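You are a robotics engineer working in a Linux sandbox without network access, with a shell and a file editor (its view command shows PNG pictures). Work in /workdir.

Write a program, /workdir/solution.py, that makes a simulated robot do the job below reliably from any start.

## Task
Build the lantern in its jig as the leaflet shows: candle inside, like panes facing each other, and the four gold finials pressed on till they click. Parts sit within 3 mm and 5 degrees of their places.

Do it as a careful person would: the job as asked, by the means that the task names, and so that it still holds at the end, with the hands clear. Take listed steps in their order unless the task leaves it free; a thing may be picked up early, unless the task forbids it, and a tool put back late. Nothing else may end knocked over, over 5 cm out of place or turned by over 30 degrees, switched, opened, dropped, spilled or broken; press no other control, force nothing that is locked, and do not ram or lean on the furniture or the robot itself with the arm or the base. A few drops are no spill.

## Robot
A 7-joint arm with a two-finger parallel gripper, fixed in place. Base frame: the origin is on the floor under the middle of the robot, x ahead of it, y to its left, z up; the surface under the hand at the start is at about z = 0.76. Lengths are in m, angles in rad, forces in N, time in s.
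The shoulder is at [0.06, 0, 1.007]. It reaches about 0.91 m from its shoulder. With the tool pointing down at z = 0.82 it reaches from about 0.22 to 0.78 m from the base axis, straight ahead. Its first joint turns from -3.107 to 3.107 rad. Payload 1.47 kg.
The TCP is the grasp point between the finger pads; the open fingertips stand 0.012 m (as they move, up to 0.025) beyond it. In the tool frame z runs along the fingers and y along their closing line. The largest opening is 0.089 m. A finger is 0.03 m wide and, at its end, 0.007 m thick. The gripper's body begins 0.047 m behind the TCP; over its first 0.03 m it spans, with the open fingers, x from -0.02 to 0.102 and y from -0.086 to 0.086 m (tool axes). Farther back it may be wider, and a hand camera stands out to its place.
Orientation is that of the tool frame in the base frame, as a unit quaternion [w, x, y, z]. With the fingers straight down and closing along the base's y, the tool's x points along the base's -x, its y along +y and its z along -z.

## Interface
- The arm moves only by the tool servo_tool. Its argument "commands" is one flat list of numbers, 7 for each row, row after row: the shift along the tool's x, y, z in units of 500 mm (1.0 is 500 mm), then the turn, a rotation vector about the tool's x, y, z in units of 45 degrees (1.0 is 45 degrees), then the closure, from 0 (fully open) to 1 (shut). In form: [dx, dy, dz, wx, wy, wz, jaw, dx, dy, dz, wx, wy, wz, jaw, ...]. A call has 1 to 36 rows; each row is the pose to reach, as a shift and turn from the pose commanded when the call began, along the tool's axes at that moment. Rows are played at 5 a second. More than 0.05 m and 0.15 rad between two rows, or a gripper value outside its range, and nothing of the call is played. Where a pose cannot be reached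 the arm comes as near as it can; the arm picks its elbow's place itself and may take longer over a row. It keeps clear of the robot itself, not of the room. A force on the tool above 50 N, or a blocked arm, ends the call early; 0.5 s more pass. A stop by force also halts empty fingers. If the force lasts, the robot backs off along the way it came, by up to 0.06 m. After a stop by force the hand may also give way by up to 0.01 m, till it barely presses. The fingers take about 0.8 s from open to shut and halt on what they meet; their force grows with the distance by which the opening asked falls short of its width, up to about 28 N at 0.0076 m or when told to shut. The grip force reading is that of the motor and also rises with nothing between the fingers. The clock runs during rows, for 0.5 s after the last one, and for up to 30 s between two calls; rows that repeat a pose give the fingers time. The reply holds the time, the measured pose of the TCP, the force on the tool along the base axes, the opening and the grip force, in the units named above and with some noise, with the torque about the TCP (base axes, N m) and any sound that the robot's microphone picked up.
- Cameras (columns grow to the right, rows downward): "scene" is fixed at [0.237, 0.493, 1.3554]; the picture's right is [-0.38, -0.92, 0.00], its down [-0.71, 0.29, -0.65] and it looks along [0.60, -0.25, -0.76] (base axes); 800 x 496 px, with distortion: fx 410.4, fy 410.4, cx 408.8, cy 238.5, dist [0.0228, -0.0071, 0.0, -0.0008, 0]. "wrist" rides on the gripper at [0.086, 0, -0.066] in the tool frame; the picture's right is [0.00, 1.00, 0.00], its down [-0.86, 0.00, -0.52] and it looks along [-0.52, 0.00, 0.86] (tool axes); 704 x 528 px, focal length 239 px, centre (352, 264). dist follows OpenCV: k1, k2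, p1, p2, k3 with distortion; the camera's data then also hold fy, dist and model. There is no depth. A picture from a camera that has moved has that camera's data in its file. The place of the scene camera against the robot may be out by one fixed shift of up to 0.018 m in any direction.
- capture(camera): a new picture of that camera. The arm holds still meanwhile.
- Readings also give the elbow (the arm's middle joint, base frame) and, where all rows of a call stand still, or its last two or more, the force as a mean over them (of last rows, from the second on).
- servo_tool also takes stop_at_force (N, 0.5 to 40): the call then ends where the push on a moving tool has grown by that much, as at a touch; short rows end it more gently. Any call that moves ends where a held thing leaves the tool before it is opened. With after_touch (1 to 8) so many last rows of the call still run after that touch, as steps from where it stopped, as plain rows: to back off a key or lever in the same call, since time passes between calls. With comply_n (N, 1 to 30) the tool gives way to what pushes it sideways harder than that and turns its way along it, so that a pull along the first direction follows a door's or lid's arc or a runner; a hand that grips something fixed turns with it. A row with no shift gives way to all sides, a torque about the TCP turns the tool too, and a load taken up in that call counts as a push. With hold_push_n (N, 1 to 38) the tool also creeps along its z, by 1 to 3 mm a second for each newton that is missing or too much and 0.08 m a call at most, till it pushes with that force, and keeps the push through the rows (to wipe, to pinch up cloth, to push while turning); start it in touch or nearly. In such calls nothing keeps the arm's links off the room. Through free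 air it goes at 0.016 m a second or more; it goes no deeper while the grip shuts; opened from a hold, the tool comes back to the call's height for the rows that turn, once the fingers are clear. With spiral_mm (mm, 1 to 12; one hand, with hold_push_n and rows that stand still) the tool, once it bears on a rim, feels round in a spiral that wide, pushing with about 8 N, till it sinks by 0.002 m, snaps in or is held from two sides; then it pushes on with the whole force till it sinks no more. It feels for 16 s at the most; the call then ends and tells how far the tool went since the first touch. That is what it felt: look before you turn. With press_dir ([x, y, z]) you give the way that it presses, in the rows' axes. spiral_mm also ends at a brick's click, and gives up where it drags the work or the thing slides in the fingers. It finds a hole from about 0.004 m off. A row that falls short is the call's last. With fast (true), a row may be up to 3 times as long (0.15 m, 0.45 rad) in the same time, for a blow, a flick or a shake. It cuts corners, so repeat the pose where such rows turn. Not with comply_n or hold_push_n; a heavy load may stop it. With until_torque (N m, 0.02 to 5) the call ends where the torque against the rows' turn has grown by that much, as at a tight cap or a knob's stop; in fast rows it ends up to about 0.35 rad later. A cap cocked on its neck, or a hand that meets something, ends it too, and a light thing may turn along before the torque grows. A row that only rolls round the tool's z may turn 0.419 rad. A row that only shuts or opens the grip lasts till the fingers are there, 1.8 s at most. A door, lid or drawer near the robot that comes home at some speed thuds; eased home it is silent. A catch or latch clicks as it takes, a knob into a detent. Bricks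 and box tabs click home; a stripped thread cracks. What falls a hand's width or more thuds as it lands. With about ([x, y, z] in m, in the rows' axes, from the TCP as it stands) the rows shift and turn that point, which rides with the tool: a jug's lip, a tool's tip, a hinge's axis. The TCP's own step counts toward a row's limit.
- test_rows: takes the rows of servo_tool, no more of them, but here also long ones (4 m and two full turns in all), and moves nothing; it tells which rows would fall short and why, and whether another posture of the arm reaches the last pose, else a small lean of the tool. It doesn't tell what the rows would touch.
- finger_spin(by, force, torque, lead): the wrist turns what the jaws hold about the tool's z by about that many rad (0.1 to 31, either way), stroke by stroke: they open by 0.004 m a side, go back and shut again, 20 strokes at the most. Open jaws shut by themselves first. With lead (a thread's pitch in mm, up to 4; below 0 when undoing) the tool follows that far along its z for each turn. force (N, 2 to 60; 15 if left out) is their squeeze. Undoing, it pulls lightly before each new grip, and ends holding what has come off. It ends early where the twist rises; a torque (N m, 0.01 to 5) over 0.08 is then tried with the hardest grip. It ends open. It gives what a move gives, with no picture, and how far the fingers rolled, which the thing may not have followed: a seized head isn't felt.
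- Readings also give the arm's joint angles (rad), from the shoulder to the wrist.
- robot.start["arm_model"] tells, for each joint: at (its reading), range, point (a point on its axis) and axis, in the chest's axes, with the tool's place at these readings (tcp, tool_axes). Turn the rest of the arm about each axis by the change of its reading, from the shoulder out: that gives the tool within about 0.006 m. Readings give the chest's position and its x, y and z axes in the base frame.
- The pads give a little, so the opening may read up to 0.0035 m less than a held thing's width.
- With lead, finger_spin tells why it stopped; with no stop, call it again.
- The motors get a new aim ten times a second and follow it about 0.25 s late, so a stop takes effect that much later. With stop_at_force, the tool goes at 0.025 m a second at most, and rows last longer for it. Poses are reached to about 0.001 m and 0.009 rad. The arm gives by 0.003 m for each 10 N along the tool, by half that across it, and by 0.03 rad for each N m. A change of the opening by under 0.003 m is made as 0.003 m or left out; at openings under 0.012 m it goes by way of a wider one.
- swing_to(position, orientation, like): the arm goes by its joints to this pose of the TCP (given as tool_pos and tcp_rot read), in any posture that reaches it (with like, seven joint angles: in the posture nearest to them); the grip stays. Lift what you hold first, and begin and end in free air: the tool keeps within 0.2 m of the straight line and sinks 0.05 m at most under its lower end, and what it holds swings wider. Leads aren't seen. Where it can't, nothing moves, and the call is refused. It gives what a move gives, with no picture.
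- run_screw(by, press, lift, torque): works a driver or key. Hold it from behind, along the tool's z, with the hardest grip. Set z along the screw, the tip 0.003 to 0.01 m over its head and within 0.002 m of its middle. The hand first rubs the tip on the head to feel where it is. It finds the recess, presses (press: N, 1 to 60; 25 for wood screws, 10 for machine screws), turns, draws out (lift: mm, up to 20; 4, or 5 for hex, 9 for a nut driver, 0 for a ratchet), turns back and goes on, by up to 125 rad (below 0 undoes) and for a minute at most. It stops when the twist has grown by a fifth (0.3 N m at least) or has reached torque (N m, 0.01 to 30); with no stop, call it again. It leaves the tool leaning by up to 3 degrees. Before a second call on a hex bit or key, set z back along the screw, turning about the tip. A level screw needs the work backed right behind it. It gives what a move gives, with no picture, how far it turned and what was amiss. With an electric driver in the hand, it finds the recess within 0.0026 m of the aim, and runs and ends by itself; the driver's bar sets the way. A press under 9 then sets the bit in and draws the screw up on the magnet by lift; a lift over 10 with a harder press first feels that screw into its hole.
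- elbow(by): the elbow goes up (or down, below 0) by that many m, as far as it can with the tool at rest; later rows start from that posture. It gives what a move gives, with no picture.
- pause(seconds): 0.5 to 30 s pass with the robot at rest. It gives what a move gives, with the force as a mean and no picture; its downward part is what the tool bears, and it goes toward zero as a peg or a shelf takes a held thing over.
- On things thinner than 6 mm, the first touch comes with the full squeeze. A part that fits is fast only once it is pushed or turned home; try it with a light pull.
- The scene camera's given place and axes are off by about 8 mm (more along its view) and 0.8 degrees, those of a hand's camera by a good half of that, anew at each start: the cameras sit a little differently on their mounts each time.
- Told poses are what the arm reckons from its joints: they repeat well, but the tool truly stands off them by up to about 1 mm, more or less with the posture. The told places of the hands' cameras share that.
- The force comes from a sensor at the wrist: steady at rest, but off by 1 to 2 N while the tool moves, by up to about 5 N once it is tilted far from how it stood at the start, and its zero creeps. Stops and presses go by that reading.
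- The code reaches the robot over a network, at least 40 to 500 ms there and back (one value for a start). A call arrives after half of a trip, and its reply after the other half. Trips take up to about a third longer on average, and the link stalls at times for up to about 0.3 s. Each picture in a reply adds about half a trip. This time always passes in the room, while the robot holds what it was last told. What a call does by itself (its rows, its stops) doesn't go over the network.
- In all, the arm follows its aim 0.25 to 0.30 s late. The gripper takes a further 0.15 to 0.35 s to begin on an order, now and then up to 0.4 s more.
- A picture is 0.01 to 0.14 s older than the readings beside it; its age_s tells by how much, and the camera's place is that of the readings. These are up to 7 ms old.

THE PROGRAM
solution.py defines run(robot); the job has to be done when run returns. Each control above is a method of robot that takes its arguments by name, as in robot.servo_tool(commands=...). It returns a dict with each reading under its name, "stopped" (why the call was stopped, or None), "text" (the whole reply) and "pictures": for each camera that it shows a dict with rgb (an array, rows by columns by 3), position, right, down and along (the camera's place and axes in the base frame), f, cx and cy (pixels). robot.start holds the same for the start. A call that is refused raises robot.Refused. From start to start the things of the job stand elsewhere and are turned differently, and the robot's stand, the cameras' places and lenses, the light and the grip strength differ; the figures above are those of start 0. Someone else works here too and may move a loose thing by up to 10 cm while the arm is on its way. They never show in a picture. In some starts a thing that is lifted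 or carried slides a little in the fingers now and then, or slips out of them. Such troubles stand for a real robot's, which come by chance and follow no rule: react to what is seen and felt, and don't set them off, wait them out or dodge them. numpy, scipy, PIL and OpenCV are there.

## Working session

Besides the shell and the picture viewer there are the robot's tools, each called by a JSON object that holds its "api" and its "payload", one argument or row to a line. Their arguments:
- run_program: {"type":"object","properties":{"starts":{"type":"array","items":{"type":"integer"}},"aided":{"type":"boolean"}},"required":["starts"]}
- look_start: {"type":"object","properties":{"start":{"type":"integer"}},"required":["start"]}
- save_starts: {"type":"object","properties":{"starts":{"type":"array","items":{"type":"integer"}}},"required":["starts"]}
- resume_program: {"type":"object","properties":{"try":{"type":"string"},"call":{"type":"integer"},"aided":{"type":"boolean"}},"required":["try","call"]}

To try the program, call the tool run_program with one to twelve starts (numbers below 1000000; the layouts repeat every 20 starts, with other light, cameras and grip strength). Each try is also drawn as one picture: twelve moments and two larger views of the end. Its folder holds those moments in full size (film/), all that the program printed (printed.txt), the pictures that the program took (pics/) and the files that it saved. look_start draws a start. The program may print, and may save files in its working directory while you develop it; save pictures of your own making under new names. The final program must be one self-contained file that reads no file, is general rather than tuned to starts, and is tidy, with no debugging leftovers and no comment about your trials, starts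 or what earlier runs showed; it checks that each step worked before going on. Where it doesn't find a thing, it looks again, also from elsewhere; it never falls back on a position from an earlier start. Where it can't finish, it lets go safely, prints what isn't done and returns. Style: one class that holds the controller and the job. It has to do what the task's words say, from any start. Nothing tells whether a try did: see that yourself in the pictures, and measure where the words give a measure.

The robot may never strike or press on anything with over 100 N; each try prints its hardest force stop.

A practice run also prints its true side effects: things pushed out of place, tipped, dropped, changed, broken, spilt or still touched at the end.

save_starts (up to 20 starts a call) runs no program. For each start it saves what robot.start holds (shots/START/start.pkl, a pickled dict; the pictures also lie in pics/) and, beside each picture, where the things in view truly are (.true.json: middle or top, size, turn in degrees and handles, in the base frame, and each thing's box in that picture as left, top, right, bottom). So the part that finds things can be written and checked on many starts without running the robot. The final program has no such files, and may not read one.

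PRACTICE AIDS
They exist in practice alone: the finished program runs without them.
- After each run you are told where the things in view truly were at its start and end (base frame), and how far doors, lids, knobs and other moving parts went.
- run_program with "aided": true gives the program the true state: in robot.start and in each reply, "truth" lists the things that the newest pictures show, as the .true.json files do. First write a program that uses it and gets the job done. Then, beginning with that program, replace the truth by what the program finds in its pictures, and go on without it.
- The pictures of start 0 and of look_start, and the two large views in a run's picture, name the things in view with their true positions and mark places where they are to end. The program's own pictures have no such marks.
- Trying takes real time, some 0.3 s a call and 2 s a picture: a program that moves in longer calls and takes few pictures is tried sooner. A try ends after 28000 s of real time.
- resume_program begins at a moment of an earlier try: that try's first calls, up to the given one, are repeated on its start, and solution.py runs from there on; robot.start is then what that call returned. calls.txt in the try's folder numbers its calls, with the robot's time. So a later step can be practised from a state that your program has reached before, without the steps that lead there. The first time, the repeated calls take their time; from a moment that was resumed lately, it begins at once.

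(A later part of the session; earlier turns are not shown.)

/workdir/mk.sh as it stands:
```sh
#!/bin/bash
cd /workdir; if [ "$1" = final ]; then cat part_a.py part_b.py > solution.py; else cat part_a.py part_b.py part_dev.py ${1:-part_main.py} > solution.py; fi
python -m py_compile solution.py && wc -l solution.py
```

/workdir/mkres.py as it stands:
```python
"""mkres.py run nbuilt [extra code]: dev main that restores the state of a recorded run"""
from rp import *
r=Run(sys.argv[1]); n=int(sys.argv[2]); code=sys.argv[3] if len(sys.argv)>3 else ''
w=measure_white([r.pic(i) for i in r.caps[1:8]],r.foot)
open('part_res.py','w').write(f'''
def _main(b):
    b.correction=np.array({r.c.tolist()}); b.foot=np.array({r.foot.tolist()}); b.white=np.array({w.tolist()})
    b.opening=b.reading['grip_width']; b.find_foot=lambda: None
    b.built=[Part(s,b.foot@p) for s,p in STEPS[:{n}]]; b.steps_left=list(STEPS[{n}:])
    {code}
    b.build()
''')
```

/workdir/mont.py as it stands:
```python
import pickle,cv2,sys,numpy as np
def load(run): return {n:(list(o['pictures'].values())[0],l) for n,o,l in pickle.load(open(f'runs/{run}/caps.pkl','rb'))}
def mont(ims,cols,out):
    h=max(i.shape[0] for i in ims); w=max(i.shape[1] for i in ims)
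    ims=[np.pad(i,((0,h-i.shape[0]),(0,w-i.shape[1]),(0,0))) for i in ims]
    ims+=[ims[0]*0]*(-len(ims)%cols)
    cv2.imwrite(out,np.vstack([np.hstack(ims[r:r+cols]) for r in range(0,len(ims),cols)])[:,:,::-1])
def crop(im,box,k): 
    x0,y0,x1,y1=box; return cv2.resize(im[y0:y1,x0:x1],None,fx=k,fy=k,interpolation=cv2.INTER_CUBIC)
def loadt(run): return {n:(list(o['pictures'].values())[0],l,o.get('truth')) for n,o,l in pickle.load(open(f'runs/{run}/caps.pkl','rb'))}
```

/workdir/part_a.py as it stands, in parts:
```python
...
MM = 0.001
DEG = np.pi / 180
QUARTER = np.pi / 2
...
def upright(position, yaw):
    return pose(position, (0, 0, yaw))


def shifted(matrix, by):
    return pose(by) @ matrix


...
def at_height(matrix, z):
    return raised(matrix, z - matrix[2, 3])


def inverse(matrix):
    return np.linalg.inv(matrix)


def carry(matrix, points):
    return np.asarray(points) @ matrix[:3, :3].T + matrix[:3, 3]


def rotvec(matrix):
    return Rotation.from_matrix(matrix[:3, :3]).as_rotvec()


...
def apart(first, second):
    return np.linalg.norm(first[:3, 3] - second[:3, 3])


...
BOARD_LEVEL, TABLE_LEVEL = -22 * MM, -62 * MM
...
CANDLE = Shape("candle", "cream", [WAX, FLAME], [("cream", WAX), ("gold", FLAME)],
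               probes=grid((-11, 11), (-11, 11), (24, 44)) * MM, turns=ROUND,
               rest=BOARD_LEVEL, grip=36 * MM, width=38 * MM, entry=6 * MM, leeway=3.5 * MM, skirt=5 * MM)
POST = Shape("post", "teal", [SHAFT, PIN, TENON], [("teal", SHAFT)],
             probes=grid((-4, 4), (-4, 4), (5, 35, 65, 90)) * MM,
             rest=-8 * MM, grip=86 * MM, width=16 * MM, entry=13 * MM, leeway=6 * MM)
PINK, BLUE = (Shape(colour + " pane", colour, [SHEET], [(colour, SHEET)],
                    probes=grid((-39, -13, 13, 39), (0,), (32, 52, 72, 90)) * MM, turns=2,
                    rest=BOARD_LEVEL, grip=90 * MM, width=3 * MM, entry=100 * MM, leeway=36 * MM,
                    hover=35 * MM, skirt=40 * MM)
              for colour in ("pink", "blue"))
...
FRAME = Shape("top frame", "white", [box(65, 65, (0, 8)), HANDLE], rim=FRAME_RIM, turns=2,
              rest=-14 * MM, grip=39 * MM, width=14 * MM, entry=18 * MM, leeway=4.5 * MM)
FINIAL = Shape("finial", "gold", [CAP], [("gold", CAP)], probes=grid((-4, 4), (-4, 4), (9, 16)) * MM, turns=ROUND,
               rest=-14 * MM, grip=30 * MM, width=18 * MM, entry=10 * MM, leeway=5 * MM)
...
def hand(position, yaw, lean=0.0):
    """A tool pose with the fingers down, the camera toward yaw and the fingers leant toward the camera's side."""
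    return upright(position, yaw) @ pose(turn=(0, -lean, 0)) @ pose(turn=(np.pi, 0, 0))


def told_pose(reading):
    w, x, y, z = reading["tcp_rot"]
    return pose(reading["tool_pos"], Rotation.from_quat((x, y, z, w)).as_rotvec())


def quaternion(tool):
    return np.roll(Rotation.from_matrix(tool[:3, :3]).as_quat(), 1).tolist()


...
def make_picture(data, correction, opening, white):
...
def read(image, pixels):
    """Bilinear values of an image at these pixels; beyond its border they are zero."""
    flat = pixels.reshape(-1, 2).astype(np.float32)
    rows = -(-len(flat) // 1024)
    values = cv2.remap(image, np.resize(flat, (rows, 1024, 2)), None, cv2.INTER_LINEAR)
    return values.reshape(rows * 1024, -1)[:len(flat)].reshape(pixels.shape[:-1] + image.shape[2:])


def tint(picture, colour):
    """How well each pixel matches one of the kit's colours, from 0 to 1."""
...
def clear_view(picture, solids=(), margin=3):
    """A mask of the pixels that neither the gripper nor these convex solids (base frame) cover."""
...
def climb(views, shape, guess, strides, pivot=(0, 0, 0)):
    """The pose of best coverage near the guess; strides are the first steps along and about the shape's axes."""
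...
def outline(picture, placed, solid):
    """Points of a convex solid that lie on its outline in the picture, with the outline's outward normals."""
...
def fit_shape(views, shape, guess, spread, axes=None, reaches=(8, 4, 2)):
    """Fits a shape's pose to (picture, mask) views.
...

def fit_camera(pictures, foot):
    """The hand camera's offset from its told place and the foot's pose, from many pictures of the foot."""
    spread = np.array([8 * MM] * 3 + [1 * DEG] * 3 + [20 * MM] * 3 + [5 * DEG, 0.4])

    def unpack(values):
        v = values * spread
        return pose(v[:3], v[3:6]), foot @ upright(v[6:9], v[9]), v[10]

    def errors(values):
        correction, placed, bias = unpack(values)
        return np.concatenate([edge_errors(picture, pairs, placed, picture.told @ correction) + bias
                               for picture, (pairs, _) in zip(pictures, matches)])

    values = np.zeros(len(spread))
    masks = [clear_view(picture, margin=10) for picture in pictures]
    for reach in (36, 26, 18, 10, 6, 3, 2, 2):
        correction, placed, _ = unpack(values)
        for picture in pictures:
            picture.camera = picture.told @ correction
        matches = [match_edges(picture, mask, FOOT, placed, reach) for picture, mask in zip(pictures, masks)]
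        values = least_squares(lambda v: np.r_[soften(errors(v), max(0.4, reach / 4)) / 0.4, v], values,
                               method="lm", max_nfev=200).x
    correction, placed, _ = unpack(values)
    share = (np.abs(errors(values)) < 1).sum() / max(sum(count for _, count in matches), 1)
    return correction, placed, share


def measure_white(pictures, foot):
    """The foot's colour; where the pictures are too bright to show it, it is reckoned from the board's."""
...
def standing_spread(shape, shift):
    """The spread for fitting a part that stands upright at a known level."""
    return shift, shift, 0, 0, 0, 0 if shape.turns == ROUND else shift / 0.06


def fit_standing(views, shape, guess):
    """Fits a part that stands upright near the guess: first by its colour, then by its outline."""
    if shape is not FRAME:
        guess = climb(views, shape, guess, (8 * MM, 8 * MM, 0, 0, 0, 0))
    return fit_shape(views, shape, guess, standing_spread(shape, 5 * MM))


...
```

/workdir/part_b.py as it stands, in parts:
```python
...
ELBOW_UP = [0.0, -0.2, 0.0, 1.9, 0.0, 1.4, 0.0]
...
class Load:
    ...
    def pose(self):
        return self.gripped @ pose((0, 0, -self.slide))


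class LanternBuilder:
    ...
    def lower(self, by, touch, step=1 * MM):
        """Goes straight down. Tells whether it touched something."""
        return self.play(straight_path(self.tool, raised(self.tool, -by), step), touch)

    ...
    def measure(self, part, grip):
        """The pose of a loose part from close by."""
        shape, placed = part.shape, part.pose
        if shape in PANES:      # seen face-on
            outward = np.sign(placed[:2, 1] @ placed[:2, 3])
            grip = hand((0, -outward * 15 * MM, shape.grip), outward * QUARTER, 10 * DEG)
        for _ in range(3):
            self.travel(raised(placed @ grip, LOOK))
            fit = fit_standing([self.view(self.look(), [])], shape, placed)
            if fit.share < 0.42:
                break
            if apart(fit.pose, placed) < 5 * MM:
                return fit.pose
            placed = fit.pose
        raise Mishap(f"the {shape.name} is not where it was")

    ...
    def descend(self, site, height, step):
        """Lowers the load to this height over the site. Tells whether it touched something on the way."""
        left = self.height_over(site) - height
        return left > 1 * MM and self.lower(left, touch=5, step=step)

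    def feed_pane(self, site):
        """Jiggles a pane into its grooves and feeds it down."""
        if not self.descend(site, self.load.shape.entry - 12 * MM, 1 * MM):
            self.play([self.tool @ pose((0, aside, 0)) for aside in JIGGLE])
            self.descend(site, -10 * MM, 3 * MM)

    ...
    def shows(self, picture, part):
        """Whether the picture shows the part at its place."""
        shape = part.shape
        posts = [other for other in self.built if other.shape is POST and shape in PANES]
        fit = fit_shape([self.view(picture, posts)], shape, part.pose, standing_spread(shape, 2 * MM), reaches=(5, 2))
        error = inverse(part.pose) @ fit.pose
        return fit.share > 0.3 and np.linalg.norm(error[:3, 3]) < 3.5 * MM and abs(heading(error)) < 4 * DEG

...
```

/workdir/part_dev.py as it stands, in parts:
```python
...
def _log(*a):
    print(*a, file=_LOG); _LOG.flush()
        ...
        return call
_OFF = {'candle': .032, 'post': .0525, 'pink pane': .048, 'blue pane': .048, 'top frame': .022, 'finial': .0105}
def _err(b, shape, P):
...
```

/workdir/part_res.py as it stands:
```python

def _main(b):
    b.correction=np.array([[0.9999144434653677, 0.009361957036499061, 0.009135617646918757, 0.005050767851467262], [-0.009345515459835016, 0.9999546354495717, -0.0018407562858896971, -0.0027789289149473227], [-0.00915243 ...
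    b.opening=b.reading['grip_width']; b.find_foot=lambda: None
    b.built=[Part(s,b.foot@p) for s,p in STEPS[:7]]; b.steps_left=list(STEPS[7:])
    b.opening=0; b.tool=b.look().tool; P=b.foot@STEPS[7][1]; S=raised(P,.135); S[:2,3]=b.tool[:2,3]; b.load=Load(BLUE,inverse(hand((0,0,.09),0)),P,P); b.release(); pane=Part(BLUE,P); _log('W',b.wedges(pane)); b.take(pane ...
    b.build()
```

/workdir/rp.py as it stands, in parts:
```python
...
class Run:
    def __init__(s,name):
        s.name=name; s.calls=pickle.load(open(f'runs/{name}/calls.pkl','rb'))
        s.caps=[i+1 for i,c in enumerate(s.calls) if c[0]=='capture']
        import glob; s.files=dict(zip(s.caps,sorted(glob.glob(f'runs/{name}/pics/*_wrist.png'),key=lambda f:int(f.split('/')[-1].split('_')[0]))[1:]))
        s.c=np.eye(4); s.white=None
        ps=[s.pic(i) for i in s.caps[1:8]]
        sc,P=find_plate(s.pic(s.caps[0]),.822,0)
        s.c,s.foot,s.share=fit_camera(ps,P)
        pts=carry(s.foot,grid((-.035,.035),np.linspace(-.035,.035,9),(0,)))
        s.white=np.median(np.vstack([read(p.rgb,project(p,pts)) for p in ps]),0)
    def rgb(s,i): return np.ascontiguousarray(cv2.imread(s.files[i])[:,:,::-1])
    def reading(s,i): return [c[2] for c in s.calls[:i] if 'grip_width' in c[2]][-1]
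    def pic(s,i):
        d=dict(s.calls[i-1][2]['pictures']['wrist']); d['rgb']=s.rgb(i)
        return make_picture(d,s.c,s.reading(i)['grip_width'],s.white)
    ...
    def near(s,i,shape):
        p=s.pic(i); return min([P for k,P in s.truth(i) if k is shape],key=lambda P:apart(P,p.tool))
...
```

```bash
cd /workdir && for f in $(grep -lE "descend h (8.3|9.3) .*STUCK" runs/017*/log.txt); do echo $f; grep -B7 -A17 -m1 -E "descend h (8.3|9.3) .*STUCK" $f | cut -c1-150; done
```

```text
runs/017_start58/log.txt
[281 t542 p280] descend h 30.0 F [-0.8, -0.3, -0.8] T [0.05, -0.13, 0.01]
      fit top frame d [-0.  -0.3  0. ] [0.1 0.  0.5] n 38 s 0.48
[283 t543 p283] watch_load slide -1 [-0.6  0.4 38.3] [ 0.1  0.  -0.5] ERR [-1.   0.8 -0.6] true yaw 90.0 tilt 0
      fit foot d [0.3 0.2 0. ] [0.  0.  0.1] n 18 s 1.00
      fit top frame d [-0.  -0.2  0. ] [-0.6 -0.  -0.1] n 52 s 0.66
[285 t544 p285] watch_load slide -1 [-0.6  0.6 38.3] [-0.4  0.  -0.4] ERR [-1.   1.2 -0.7] true yaw 90.0 tilt 1
      fit foot d [0.4 0.  0. ] [0.  0.  0.1] n 18 s 1.00
[287 t551 p285] descend h 8.3 F [-0.7, -0.2, -1.0] T [0.03, -0.1, 0.0] STUCK
      fit top frame d [ 0.  -0.1  0. ] [-0.2 -0.   0.1] n 36 s 0.46
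[288 t551 p288] watch_load slide -1 [-0.6  0.6 38.3] [-0.6  0.  -0.5] ERR [-0.6  1.1 -0.8] true yaw 90.0 tilt 0
      fit top frame d [0.  0.1 0. ] [ 0.1 -0.  -0.1] n 38 s 0.48
[290 t553 p290] watch_load slide -1 [-0.6  0.6 38.3] [-0.5  0.  -0.4] ERR [-0.2  0.7 -0.5] true yaw 90.0 tilt 0
      fit foot d [0.3 0.2 0. ] [0.  0.  0.1] n 18 s 1.00
      fit top frame d [0. 0. 0.] [-0. -0.  0.] n 39 s 0.49
[292 t555 p292] watch_load slide -1 [-0.6  0.6 38.3] [-0.6  0.  -0.5] ERR [-0.6  0.9 -0. ] true yaw 90.0 tilt 0
      fit foot d [0.4 0.3 0. ] [0.  0.  0.1] n 18 s 1.00
[294 t562 p292] descend h 8.9 F [-0.9, -0.3, 0.5] T [0.07, -0.14, 0.02] STUCK
      fit top frame d [0.  0.1 0. ] [ 0.2  0.  -0. ] n 38 s 0.48
[295 t562 p295] watch_load slide -1 [-0.6  0.5 38.3] [-0.4  0.  -0.4] ERR [-0.5  1.3 -0.1] true yaw 90.0 tilt 0
      fit top frame d [0.  0.1 0. ] [ 0.1  0.  -0. ] n 39 s 0.49
[297 t563 p297] watch_load slide -1 [-0.6  0.4 38.3] [-0.2  0.  -0.4] ERR [-0.8  0.9 -0.6] true yaw 90.0 tilt 0
      fit foot d [0.2 0.1 0. ] [0.  0.  0.1] n 18 s 1.00
      fit top frame d [-0.  -0.2  0. ] [-0.8 -0.  -0.3] n 55 s 0.70
[299 t565 p299] watch_load slide -1 [-0.6  0.6 38.3] [-1.   0.  -0.2] ERR [-0.5  0.7 -0.8] true yaw 90.0 tilt 1
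      fit foot d [0.2 0.2 0. ] [0.  0.  0.1] n 18 s 1.00
runs/017_start62/log.txt
[277 t550 p276] take w 0.0134
      fit top frame d [-0. -0.  0.] [ 0.5 -0.   0.1] n 46 s 0.60
[282 t559 p282] watch_load slide -2 [-0.3  0.  37.1] [ 0.5  0.  -0.1] ERR [ 0.7 -0.4  1.1] true yaw 90.0 tilt 0
[283 t562 p282] descend h 30.0 F [-0.2, -0.3, -0.2] T [0.07, -0.04, 0.02]
      fit top frame d [0.  0.3 0. ] [ 0.4 -0.  -0.1] n 17 s 0.24
[285 t563 p285] watch_load slide -9 [-0.3  0.1 30.1] [ 0.5  0.  -0.1] ERR [0.5 0.2 7.9] true yaw 90.0 tilt 0
      fit foot d [ 0.2 -0.3  0. ] [ 0.   0.  -0.1] n 18 s 1.00
[287 t571 p285] descend h 9.3 F [-0.5, 0.2, 0.4] T [0.03, -0.04, 0.01] STUCK
      fit top frame d [0.  1.1 0. ] [ 1.  -0.  -0.4] n 38 s 0.49
[288 t571 p288] watch_load slide -3 [-0.3 -1.  36.1] [ 1.4 -0.   0.2] ERR [1.2 0.2 1.7] true yaw 90.0 tilt 0
      fit top frame d [-0.3  0.8  0. ] [0.  0.  0.1] n 77 s 0.93
[291 t575 p291] shows True ERR [-0.3  0.1 -1.5] true yaw 90.0 tilt 0
[291 t575 p291] plan ==== finial lean 0 pick 0 place 0
[294 t581 p294] measure ERR [ 0.9  0.1 -1. ] true yaw -90.0 tilt 0 joints [1.979, 0.089, -2.536, 2.325, 0.063, 0.89, -0.595]
[299 t591 p298] take w 0.0179
      fit finial d [0.  0.1 0. ] [ 0. -0. -0.] n 14 s 0.74
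[303 t596 p303] watch_load slide 0 [ 0.1 -0.1 30.7] [0. 0. 0.] ERR [ 1.   0.5 -1.7] true yaw -90.0 tilt 2
[304 t600 p303] descend h 22.0 F [0.0, 0.2, 0.3] T [-0.01, 0.0, 0.02]
      fit finial d [0.  0.7 0. ] [ 0.1  0.  -0. ] n 11 s 0.55
[306 t601 p306] watch_load slide 0 [ 0.1 -0.7 30.7] [ 0.2  0.  -0. ] ERR [ 0.6  1.3 -1.6] true yaw -90.0 tilt 2
      fit top frame d [-0.2  0.2  0. ] [0.  0.  0.2] n 50 s 0.82
      fit finial d [-0.   0.1  0. ] [0. 0. 0.] n 11 s 0.55
[308 t603 p308] watch_load slide 0 [ 0.1 -0.9 30.7] [ 0.2  0.  -0. ] ERR [ 0.3  1.2 -1.6] true yaw -90.0 tilt 2
      fit top frame d [-0.2  0.2  0. ] [0.  0.  0.2] n 53 s 0.87
[310 t610 p308] descend h 1.2 F [-0.3, 0.1, 1.2] T [0.01, -0.02, 0.01]
```

```bash
cd /workdir && cat > t21.py <<'E'
from rp import *
ims=[]
r=Run('017_start60')
print(r.white, [c for c in r.caps if 128<c<146])
for i in (134,143):
    p=r.pic(i); p.white=measure_white([r.pic(k) for k in r.caps[1:8]],r.foot); P=r.near(i,POST)
    t=tint(p,'teal')
    a=r.rgb(i); ims+= [a, np.dstack([t*255]*3).astype(np.uint8)]
r=Run('017_start62')
for i in (285,):
    p=r.pic(i); t=tint(p,'white'); ims+=[r.rgb(i), np.dstack([t*255]*3).astype(np.uint8)]
mont(ims,2,'v/a.png')
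E
python t21.py
```

```text
[195.19 193.66 179.54] [130, 134, 138, 143]
```

View /workdir/v/a.png

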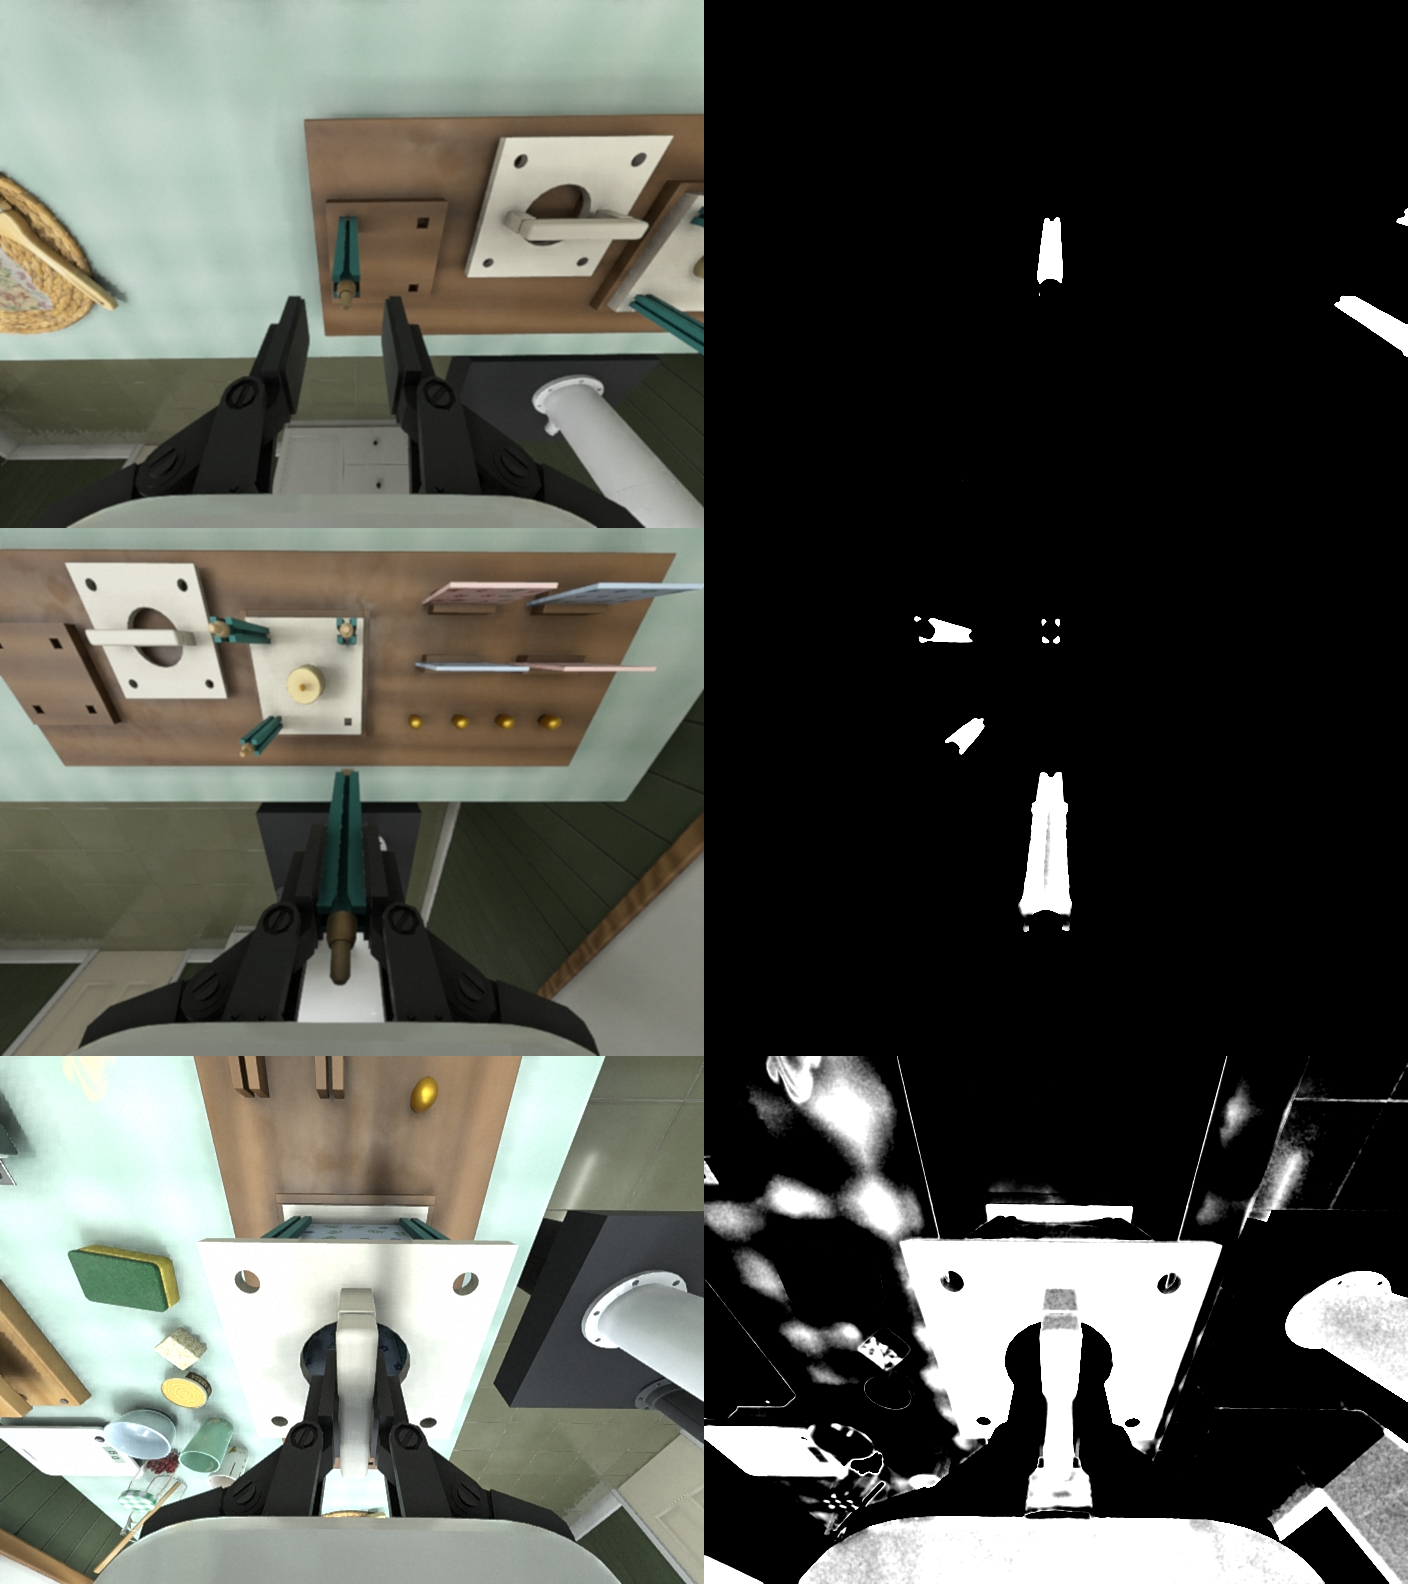

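```bash
cd /workdir && sed -i 's/        s.white=np.median(np.vstack(\[read(p.rgb,project(p,pts)) for p in ps\]),0)/        s.white=measure_white(ps,s.foot)/' rp.py && cat > mkds3.py <<'E'
# dataset of measure / watch_load pictures with truth
from rp import *
import glob
out=[]
for d in sorted(glob.glob('runs/017_*')+glob.glob('runs/013_*')):
    r=Run(d[5:]); cur=None
    for l in open(d+'/log.txt'):
        m=re.match(r'\[(\d+) t\d+ p(\d+)\] (\w+)(.*)',l)
        if not m: continue
        if m[3]=='plan':
            cur=m[4].split('====')[1].split(' lean')[0].strip(); lean=float(m[4].split('lean')[1].split()[0])
        if m[3] in('measure','watch_load'):
            i=int(m[2]); dd=dict(r.calls[i-1][2]['pictures']['wrist'])
            out.append(dict(run=d[5:],kind=m[3],name=cur,lean=lean,i=i,file=r.files[i],data=dd,c=r.c,white=r.white,foot=r.foot,opening=r.reading(i)['grip_width'],truth=r.calls[i-1][2].get('truth'),line=m[4]))
pickle.dump(out,open('ds3.pkl','wb')); print(len(out))
E
python mkds3.py; cat > ds3.py <<'E'
from rp import *
DS=pickle.load(open('ds3.pkl','rb'))
SH={s.name:s for s in (CANDLE,POST,PINK,BLUE,FRAME,FINIAL)}
OFF={'candle': .032, 'post': .0525, 'pink pane': .048, 'blue pane': .048, 'top frame': .022, 'finial': .0105}
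def pic(e):
    d=dict(e['data']); d['rgb']=np.ascontiguousarray(cv2.imread(e['file'])[:,:,::-1]); return make_picture(d,e['c'],e['opening'],e['white'])
def true(e,p):
    T=[t for t in e['truth'] if all(w in t['name'] for w in e['name'].split())]
    t=min(T,key=lambda t:np.linalg.norm(t['centre']-p.tool[:3,3])); return upright(np.array(t['centre'])-[0,0,OFF[e['name']]],t['yaw']*DEG),t
def held(e):
    v=np.array(re.sub(r'[\[\]]',' ',e['line'].split('ERR')[0]).split()[1:],float)
    return pose(v[1:4]*MM,v[4:7]*DEG)@pose(turn=(np.pi,0,0)),v[0]*MM
E
cat > t22.py <<'E'
from ds3 import *
rng=np.random.default_rng(0); res={}
for e in DS:
    if e['kind']!='measure' or e['name']=='top frame': continue
    p=pic(e); s=SH[e['name']]; T,_=true(e,p); T=at_height(T,e['foot'][2,3]+s.rest)
    if apart(T,p.tool)>.2: continue
    g=shifted(T,np.r_[rng.normal(size=2)*1.2*MM,0]); v=[(p,clear_view(p))]
    a=fit_shape(v,s,g,standing_spread(s,5*MM)); b=fit_standing(v,s,g); c=max((a,b),key=lambda f:f.matched); d=max((a,b),key=lambda f:f.share)
    res.setdefault(e['name'],[]).append([apart(f.pose,T)*1e3 for f in (a,b,c,d)])
for k,v in res.items(): v=np.array(v); print(k,len(v),'mean',v.mean(0),'max',v.max(0),'>2.2',(v>2.2).sum(0))
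E
python t22.py
cat > t23.py <<'E'
from ds3 import *
last=None
for e in DS:
    if e['kind']!='watch_load' or e['name']!='top frame': continue
    if last==e['run'] and e['run'] not in('017_start58','017_start62'): continue
    last=e['run']
    p=pic(e); H,sl=held(e); P=p.tool@H@pose((0,0,sl)); T,t=true(e,p); v=[(p,clear_view(p))]
    ax=P@pose((0,0,.027))
    f=fit_shape(v,FRAME,P,(1*MM,1*MM,4*MM,1*DEG,2*DEG,1*DEG),ax,(8,4,2))
    d=inverse(P)@f.pose
    print(e['run'],e['i'],sl*1e3,d[:3,3]*1e3,rotvec(d)/DEG,f.matched,round(f.share,2),'err',(carry(f.pose,(0,0,.022))-t['centre'])*1e3,'tilt',np.round(np.arccos(f.pose[2,2])/DEG,1),t['tilt'])
E
python t23.py
```

```text
1136
candle 24 mean [0.87 0.87 0.87 0.87] max [2.48 2.5  2.5  2.5 ] >2.2 [1 1 1 1]
post 96 mean [0.71 0.66 0.66 0.66] max [4.96 1.66 1.65 1.65] >2.2 [1 0 0 0]
pink pane 46 mean [0.73 0.73 0.73 0.73] max [2.14 2.15 2.14 2.14] >2.2 [0 0 0 0]
blue pane 46 mean [0.67 0.67 0.67 0.67] max [2.05 2.05 2.05 2.05] >2.2 [0 0 0 0]
finial 80 mean [0.61 0.62 0.61 0.61] max [1.36 1.36 1.36 1.36] >2.2 [0 0 0 0]
013_start40 266 0.0 [-0.15 -0.01 -0.33] [-0.03 -0.08  0.02] 77 0.97 err [0.02 0.83 0.02] tilt 0.3 0
013_start41 267 0.0 [0.09 0.03 0.47] [0.03 0.17 0.02] 74 0.97 err [-0.87  0.04 -0.73] tilt 0.2 0
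013_start42 259 0.0 [-0.04 -0.01  0.48] [0.06 0.27 0.02] 70 0.89 err [ 0.08  0.04 -0.4 ] tilt 0.2 0
013_start43 266 0.0 [-0.44 -0.18  0.08] [0.21 0.11 0.06] 75 0.95 err [ 0.03  0.06 -1.27] tilt 0.2 0
013_start44 262 0.0 [-0.17 -0.02  0.41] [ 0.03 -0.09  0.02] 74 0.97 err [-0.82  0.18 -2.1 ] tilt 0.4 0
013_start45 254 0.0 [-0.25 -0.02  0.37] [ 0.01  0.11 -0.  ] 75 0.97 err [ 0.15  0.66 -0.4 ] tilt 0.1 0
013_start46 265 0.0 [ 0.04 -0.04  0.12] [-0.02  0.07  0.03] 73 0.89 err [-0.15  0.   -1.5 ] tilt 0.4 0
013_start47 277 0.0 [ 0.07 -0.04  0.45] [ 0.12 -0.02  0.02] 79 0.96 err [ 0.27  0.26 -0.26] tilt 0.4 0
013_start49 256 0.0 [-0.55  0.02 -0.52] [-0.08 -0.46  0.01] 73 0.95 err [-0.16 -1.12 -1.24] tilt 0.8 0
013_start50 283 0.0 [-0.17  0.04  0.89] [ 0.83  0.22 -0.09] 70 0.97 err [-0.25  0.37  0.42] tilt 0.4 0
017_start52 280 -2.0 [0.24 0.14 0.77] [-0.3  -0.11 -0.07] 76 0.97 err [-0.   -0.61 -0.84] tilt 0.3 0
017_start53 283 -1.0 [0.06 0.12 0.13] [-0.27  0.07 -0.12] 67 0.88 err [-0.77  0.45 -0.7 ] tilt 0.5 1
017_start54 274 -3.0 [ 0.09 -0.07  1.85] [0.12 0.21 0.05] 73 0.97 err [-0.97  0.34  0.76] tilt 0.3 0
017_start55 272 -1.0 [-0.4   0.12  0.2 ] [-0.23  0.09 -0.1 ] 72 0.94 err [ 0.29 -0.18 -1.56] tilt 0.4 0
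017_start56 283 -1.0 [-0.49 -0.05  0.26] [-0.04 -0.03 -0.05] 75 0.97 err [ 0.01  0.52 -1.59] tilt 0.5 1
017_start57 277 -2.0 [-0.58  0.08  0.52] [-0.15 -0.18 -0.19] 67 0.83 err [ 0.08 -0.   -0.34] tilt 0.4 0
017_start58 280 -1.0 [0.51 0.12 0.48] [-0.15 -0.1   0.04] 78 0.98 err [ 0.43  0.8  -1.43] tilt 0.2 0
017_start58 283 -1.0 [ 0.8  -0.14  2.01] [-1.13  0.13 -0.39] 63 0.79 err [-0.71 -0.01  0.39] tilt 0.9 0
017_start58 285 -1.0 [0.54 0.56 1.41] [-0.8   0.35 -0.17] 69 0.86 err [-0.18  0.58 -0.25] tilt 1.7 1
017_start58 288 -1.0 [0.3  0.19 0.42] [-0.29  0.19 -0.5 ] 68 0.85 err [-0.27  0.75 -1.36] tilt 0.4 0
017_start58 290 -1.0 [ 0.67 -0.41  2.23] [-1.27  0.45 -0.25] 63 0.8 err [-0.17 -0.09  0.77] tilt 1.3 0
017_start58 292 -1.0 [0.29 0.18 1.82] [-1.61  1.24  0.01] 56 0.72 err [0.19 0.13 0.79] tilt 2.0 0
017_start58 295 -1.0 [0.32 0.25 0.44] [-0.2   0.21 -0.42] 69 0.86 err [-0.18  0.97 -0.69] tilt 0.2 0
017_start58 297 -1.0 [0.31 0.18 0.59] [-0.51  0.38 -0.37] 61 0.78 err [-0.47  0.51 -0.95] tilt 0.3 0
017_start58 299 -1.0 [0.48 0.17 1.41] [-0.32  0.38 -0.08] 67 0.84 err [-0.17  0.06 -0.41] tilt 1.4 1
017_start60 295 -1.0 [-0.69 -0.05  0.08] [ 0.11  0.11 -0.02] 74 0.97 err [-0.04  1.04 -0.83] tilt 0.1 0
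017_start61 277 -1.0 [-0.27 -0.03  0.4 ] [ 0.07 -0.22  0.01] 77 0.96 err [ 0.07 -0.21 -0.65] tilt 0.4 0
017_start62 282 -2.0 [-0.34  0.14  0.4 ] [-0.5  -0.06 -0.08] 75 0.97 err [ 1.09  0.02 -0.46] tilt 0.3 0
017_start62 285 -9.000000000000002 [-0.35  0.18  0.38] [-0.58 -0.07 -0.07] 55 0.71 err [ 0.94  0.53 -0.69] tilt 0.3 0
017_start62 288 -3.0 [-0.28 -0.89  0.53] [-1.41 -0.06  0.18] 48 0.62 err [ 0.84  0.58 -0.73] tilt 0.1 0
017_start63 276 -1.0 [ 0.04 -0.02  0.77] [-0.01  0.45  0.13] 74 0.97 err [ 0.75 -1.46 -0.88] tilt 0.6 1
```

```bash
cd /workdir && python - <<'E'
s=open('part_a.py').read()
def rep(a,b):
    global s
    assert s.count(a)==1,(s.count(a),a)
    s=s.replace(a,b)
rep('''    """Fits a part that stands upright near the guess: first by its colour, then by its outline."""
    if shape is not FRAME:
        guess = climb(views, shape, guess, (8 * MM, 8 * MM, 0, 0, 0, 0))
    return fit_shape(views, shape, guess, standing_spread(shape, 5 * MM))
''','''    """Fits the outline of a part that stands upright at the guess, or near it where its colour shows."""
    guesses = [guess] if shape is FRAME else [guess, climb(views, shape, guess, (8 * MM, 8 * MM, 0, 0, 0, 0))]
    return best_fit(fit_shape(views, shape, start, standing_spread(shape, 5 * MM)) for start in guesses)
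''')
rep('''def fit_camera(pictures, foot):''','''def best_fit(fits):
    return max(fits, key=lambda fit: fit.matched)


def fit_camera(pictures, foot):''')
rep("rest=BOARD_LEVEL, grip=90 * MM, width=3 * MM","rest=BOARD_LEVEL, grip=62 * MM, width=3 * MM")
open('part_a.py','w').write(s)
s=open('part_b.py').read()
rep("            self.descend(site, -10 * MM, 3 * MM)","            self.descend(site, 14 * MM, 3 * MM)")
rep("grip = hand((0, -outward * 15 * MM, shape.grip), outward * QUARTER, 10 * DEG)","grip = hand((0, -outward * 15 * MM, 0.09), outward * QUARTER, 10 * DEG)")
open('part_b.py','w').write(s)
E
python mkres.py 017_start59 5 "b.tool=b.look().tool; b.loose=[Part(PINK,b.foot@upright((.08,-.175,-.022),QUARTER))]; b.steps_left=b.steps_left[:1]" && ./mk.sh part_res.py; sed -n 148,160p runs/017_start59/calls.txt
```

```text
1104 solution.py
148 271.7 s servo_tool
149 273.2 s servo_tool
150 273.2 s capture
151 274.7 s servo_tool
152 276.5 s servo_tool
153 277.9 s servo_tool
154 278.0 s capture
155 281.7 s servo_tool
156 285.8 s servo_tool
157 287.8 s servo_tool
158 287.9 s capture
159 289.6 s servo_tool
160 291.1 s servo_tool
```

{"api": "resume_program", "payload": {
  "try": "017_start59",
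  "call": 149,
  "aided": true
}}

```text
start 59: the program ran to its end; ended at 380 s after 70 calls; force stops 0; side effects: none; picture: runs/018_start59/film.png
truly, at the start (base frame, m): battery candle middle [0.395, 0.145, 0.832], turned -90.0 degrees; grooved post middle [0.435, 0.335, 0.866], turned -90.0 degrees; grooved post middle [0.435, 0.265, 0.866], turned -90.0 degrees; grooved post middle [0.51, 0.335, 0.866], turned -90.0 degrees; grooved post middle [0.51, 0.265, 0.866], turned -90.0 degrees; pink lantern pane middle [0.55, -0.205, 0.848], turned -90.0 degrees; blue lantern pane middle [0.55, -0.325, 0.848], turned -90.0 degrees; blue lantern pane middle [0.49, -0.205, 0.848], turned -90.0 degrees; pink lantern pane middle [0.49, -0.325, 0.848], turned -90.0 degrees; lantern top frame middle [0.515, 0.145, 0.83], turned -90.0 degrees; gilt finial middle [0.42, -0.17, 0.818], turned -90.0 degrees; gilt finial middle [0.42, -0.232, 0.818], turned -90.0 degrees; gilt finial middle [0.42, -0.294, 0.818], turned -90.0 degrees; gilt finial middle [0.42, -0.356, 0.818], turned -90.0 degrees
truly, at the end (base frame, m): battery candle middle [0.47, -0.03, 0.848], turned -90.0 degrees; grooved post middle [0.518, -0.078, 0.874], turned -88.0 degrees; grooved post middle [0.518, 0.018, 0.874], turned 180.0 degrees; grooved post middle [0.422, -0.078, 0.874], turned -90.0 degrees; grooved post middle [0.422, 0.018, 0.874], turned 0.0 degrees; pink lantern pane middle [0.52, -0.211, 0.86], turned -90.0 degrees; blue lantern pane middle [0.55, -0.325, 0.848], turned -90.0 degrees; blue lantern pane middle [0.488, -0.205, 0.848], turned -90.0 degrees; pink lantern pane middle [0.518, -0.029, 0.87], turned -90.0 degrees; lantern top frame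 middle [0.515, 0.145, 0.83], turned -90.0 degrees; gilt finial middle [0.42, -0.17, 0.818], turned -90.0 degrees; gilt finial middle [0.42, -0.232, 0.818], turned -90.0 degrees; gilt finial middle [0.42, -0.294, 0.818], turned -90.0 degrees; gilt finial middle [0.42, -0.356, 0.818], turned -90.0 degrees; lantern foot middle [0.47, -0.03, 0.811], turned -90.0 degrees; lantern work board middle [0.47, -0.03, 0.792], turned -90.0 degrees
truly, parts that move: drying box door turns from 0 (shut) to 110 (open) degrees: 0 at the start, 0 to 0 on the way, 0 at the end
Trying again: stopped in row 4: the held thing left the tool; the commanded pose is now the measured one.
The lantern is built.
calls 70 t 380.1 real 102
```

```bash
cd /workdir && grep -E "watch_load|descend|wedges|shows" runs/018_start59/log.txt | cut -c1-150; python - <<'E'
import json,glob
f=sorted(glob.glob('shots/0/**/*scene*.true.json',recursive=True))[0]
for t in json.load(open(f)) if isinstance(json.load(open(f)),list) else json.load(open(f)).get('things',[]):
    if 'board' in t['name'] or 'foot' in t['name']: print(t)
E
cat > part_res.py <<'E'
def _main(b):
    b.reading = b.robot.swing_to(position=[.46,0,1.13], orientation=quaternion(hand((.46,0,1.13),0,15*DEG)), like=ELBOW_UP); b.tool=told_pose(b.reading)
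    first=2
    for pos in ((.47,0,.92),(.57,-.05,.92),(.40,0.05,.92),(.5,-.2,.82)):
      for lean in (45,-45,60,-60,90,-90):
        row=''
        for yaw in range(-135,136,45):
            g=hand(pos,yaw*DEG,lean*DEG); ups=[]
            for k in np.linspace(0,1,9)[1:]:
                ups.append(hand(b.tool[:3,3]*(1-k)+k*(np.array(pos)+(0,0,.15)),k*yaw*DEG,(15+(lean-15)*k)*DEG))
            steps=[inverse(b.tool)@r for r in ups+[g]]
            o=b.robot.test_rows(commands=np.ravel([np.r_[s[:3,3]/.5,rotvec(s)/(45*DEG),0] for s in steps]).tolist())
            bad='short' in o['text'] and 'no row' not in o['text'].lower()
            if first==2 or (first==1 and o['text']!=t0): _log({k:v for k,v in o.items()}); first-=1; t0=o['text']
            row+=' .' if o['text']==_OK(o['text']) else ' X'
        _log(pos,lean,row)
def _OK(t): return t if len(t)<130 else ''
E
./mk.sh part_res.py
```

```text
[14 t295 p14] shows False ERR [ -1.9 178.5   9.2] true yaw -90.0 tilt 40
[17 t300 p17] shows False ERR [ -1.9 178.5   9.2] true yaw -90.0 tilt 40
[21 t305 p21] shows False ERR [ -1.9 178.5   9.2] true yaw -90.0 tilt 40
[52 t346 p52] watch_load slide 0 [-8.7  0.  61.1] [ -0.1 -10.   -0.3] ERR [ 0.1 -1.6 -0.6] true yaw -90.0 tilt 0
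[53 t348 p52] descend h 135.0 F [-0.2, 0.2, -0.8] T [-0.02, -0.03, -0.02]
[55 t349 p55] watch_load slide 0 [-8.7 -0.1 61.1] [ -0.  -10.   -0.4] ERR [-0.1 -0.9 -0.9] true yaw -90.0 tilt 0
[57 t350 p57] watch_load slide 0 [-8.7 -0.1 61.1] [ -0.  -10.   -0.4] ERR [-0.1 -1.2 -1. ] true yaw -90.0 tilt 0
[60 t362 p57] descend h 88.0 F [-0.2, 0.1, -0.7] T [0.0, -0.03, -0.03]
[62 t370 p57] descend h 14.0 F [-0.5, 0.3, -0.7] T [-0.02, -0.08, -0.04]
[68 t379 p68] wedges False true tilts [0, 0, 0, 0]
[69 t379 p69] shows True ERR [-0.1 -2.4 -0.8] true yaw -90.0 tilt 0
{'name': 'lantern foot', 'centre': [0.42, 0.07, 0.811], 'size': [0.13, 0.13, 0.022], 'yaw': -90.0, 'tilt': 0, 'foot_top_z': [0.8, 0.822], 'box': [554, 262, 686, 365]}
{'name': 'lantern work board', 'centre': [0.42, 0.07, 0.792], 'size': [0.8, 0.25, 0.064], 'yaw': -90.0, 'tilt': 0, 'foot_top_z': [0.76, 0.824], 'box': [340, 201, 828, 500]}
1114 solution.py
```

{"api": "run_program", "payload": {
  "starts": [59],
  "aided": true
}}

```text
start 59: the program ran to its end; ended at 19 s after 169 calls; force stops 0; side effects: none; picture: runs/019_start59/film.png
truly, at the start (base frame, m): battery candle middle [0.395, 0.145, 0.832], turned -90.0 degrees; grooved post middle [0.435, 0.335, 0.866], turned -90.0 degrees; grooved post middle [0.435, 0.265, 0.866], turned -90.0 degrees; grooved post middle [0.51, 0.335, 0.866], turned -90.0 degrees; grooved post middle [0.51, 0.265, 0.866], turned -90.0 degrees; pink lantern pane middle [0.55, -0.205, 0.848], turned -90.0 degrees; blue lantern pane middle [0.55, -0.325, 0.848], turned -90.0 degrees; blue lantern pane middle [0.49, -0.205, 0.848], turned -90.0 degrees; pink lantern pane middle [0.49, -0.325, 0.848], turned -90.0 degrees; lantern top frame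 middle [0.515, 0.145, 0.83], turned -90.0 degrees; gilt finial middle [0.42, -0.17, 0.818], turned -90.0 degrees; gilt finial middle [0.42, -0.232, 0.818], turned -90.0 degrees; gilt finial middle [0.42, -0.294, 0.818], turned -90.0 degrees; gilt finial middle [0.42, -0.356, 0.818], turned -90.0 degrees
truly, at the end (base frame, m): battery candle middle [0.395, 0.145, 0.832], turned -90.0 degrees; grooved post middle [0.435, 0.335, 0.866], turned -90.0 degrees; grooved post middle [0.435, 0.265, 0.866], turned -90.0 degrees; grooved post middle [0.51, 0.335, 0.866], turned -90.0 degrees; grooved post middle [0.51, 0.265, 0.866], turned -90.0 degrees; pink lantern pane middle [0.55, -0.205, 0.848], turned -90.0 degrees; blue lantern pane middle [0.55, -0.325, 0.848], turned -90.0 degrees; blue lantern pane middle [0.49, -0.205, 0.848], turned -90.0 degrees; pink lantern pane middle [0.49, -0.325, 0.848], turned -90.0 degrees; lantern top frame middle [0.515, 0.145, 0.83], turned -90.0 degrees; gilt finial middle [0.42, -0.17, 0.818], turned -90.0 degrees; gilt finial middle [0.42, -0.232, 0.818], turned -90.0 degrees; gilt finial middle [0.42, -0.294, 0.818], turned -90.0 degrees; gilt finial middle [0.42, -0.356, 0.818], turned -90.0 degrees; lantern foot middle [0.47, -0.03, 0.811], turned -90.0 degrees; lantern work board middle [0.47, -0.03, 0.792], turned -90.0 degrees
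calls 169 t 3.6 real 30
```

```bash
cd /workdir && cut -c1-900 runs/019_start59/log.txt; python - <<'E'
import pickle,collections,re
c=pickle.load(open('runs/019_start59/calls.pkl','rb'))
k=collections.Counter(re.sub(r'-?[\d.]+','#',x[2]['text']) for x in c if x[0]=='test_rows')
for t,n in k.most_common(5): print(n,t[:500])
E
```

```text
{'stopped': None, 'text': 'every row is in reach', 'every row is in reach': '', 'truth': [{'name': 'battery candle', 'centre': [0.395, 0.145, 0.832], 'size': [0.038, 0.038, 0.064], 'yaw': -90.0, 'tilt': 0, 'foot_top_z': [0.8, 0.864]}, {'name': 'grooved post', 'centre': [0.435, 0.335, 0.866], 'size': [0.016, 0.016, 0.131], 'yaw': -90.0, 'tilt': 0, 'foot_top_z': [0.801, 0.932]}, {'name': 'grooved post', 'centre': [0.435, 0.265, 0.866], 'size': [0.016, 0.016, 0.131], 'yaw': -90.0, 'tilt': 0, 'foot_top_z': [0.801, 0.932]}, {'name': 'grooved post', 'centre': [0.51, 0.335, 0.866], 'size': [0.016, 0.016, 0.131], 'yaw': -90.0, 'tilt': 0, 'foot_top_z': [0.801, 0.932]}, {'name': 'grooved post', 'centre': [0.51, 0.265, 0.866], 'size': [0.016, 0.016, 0.131], 'yaw': -90.0, 'tilt': 0, 'foot_top_z': [0.801, 0.932]}, {'name': 'pink lantern pane', 'centre': [0.55, -0.205, 0.848], 'size': [0.086, 0.003, 0
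(0.47, 0, 0.92) 45  . . . . . . .
(0.47, 0, 0.92) -45  . . . . . . .
(0.47, 0, 0.92) 60  . . . . . . .
(0.47, 0, 0.92) -60  . . . . . . .
{'stopped': None, 'text': 'would fall short: row 9 (row 9: joint 6 at its end (1 is at the shoulder); short by 0.089 m and 0.0 rad; another posture of the arm reaches the last pose)', 'would fall short': 'row 9 (row 9: joint 6 at its end (1 is at the shoulder); short by 0.089 m and 0.0 rad; another posture of the arm reaches the last pose)', 'truth': [{'name': 'battery candle', 'centre': [0.395, 0.145, 0.832], 'size': [0.038, 0.038, 0.064], 'yaw': -90.0, 'tilt': 0, 'foot_top_z': [0.8, 0.864]}, {'name': 'grooved post', 'centre': [0.435, 0.335, 0.866], 'size': [0.016, 0.016, 0.131], 'yaw': -90.0, 'tilt': 0, 'foot_top_z': [0.801, 0.932]}, {'name': 'grooved post', 'centre': [0.435, 0.265, 0.866], 'size': [0.016, 0.016, 0.131], 'yaw': -90.0, 'tilt': 0, 'foot_top_z': [0.801, 0.932]}, {'name': 'grooved post', 'centre': [0.51, 0.335, 0.866], 'size': [0.016, 0.016, 0.131], 'yaw': -90.0, 'tilt': 0
(0.47, 0, 0.92) 90  . . . X . . .
(0.47, 0, 0.92) -90  . . . X . . .
(0.57, -0.05, 0.92) 45  . . . . . . X
(0.57, -0.05, 0.92) -45  . . X X . . .
(0.57, -0.05, 0.92) 60  . . . . . . X
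(0.57, -0.05, 0.92) -60  . . X X X . .
(0.57, -0.05, 0.92) 90  X . . . . . X
(0.57, -0.05, 0.92) -90  . . X X X . .
(0.4, 0.05, 0.92) 45  . . . . . . .
(0.4, 0.05, 0.92) -45  . . . . . . .
(0.4, 0.05, 0.92) 60  . . . . . . .
(0.4, 0.05, 0.92) -60  . . . . . . .
(0.4, 0.05, 0.92) 90  . . . X . . .
(0.4, 0.05, 0.92) -90  . . . . . . .
(0.5, -0.2, 0.82) 45  . . . . . . .
(0.5, -0.2, 0.82) -45  . . . . . . .
(0.5, -0.2, 0.82) 60  . . . . . . X
(0.5, -0.2, 0.82) -60  . . X X . . .
(0.5, -0.2, 0.82) 90  . . . . . . X
(0.5, -0.2, 0.82) -90  . . X X . . .
147 every row is in reach
4 would fall short: row # (row #: the arm is stretched; short by # m and # rad; another posture of the arm reaches the last pose)
3 would fall short: row #, # (row #: the arm is stretched; short by # m and # rad; another posture of the arm reaches the last pose)
2 would fall short: row #, #, # (row #: the arm is stretched; short by # m and # rad; another posture of the arm reaches the last pose)
2 would fall short: row #, # (row #: the arm is stretched; short by # m and # rad; no clear posture reaches the last pose from here; it does with the tool turned by [#, #, #] rad about the base axes)
```

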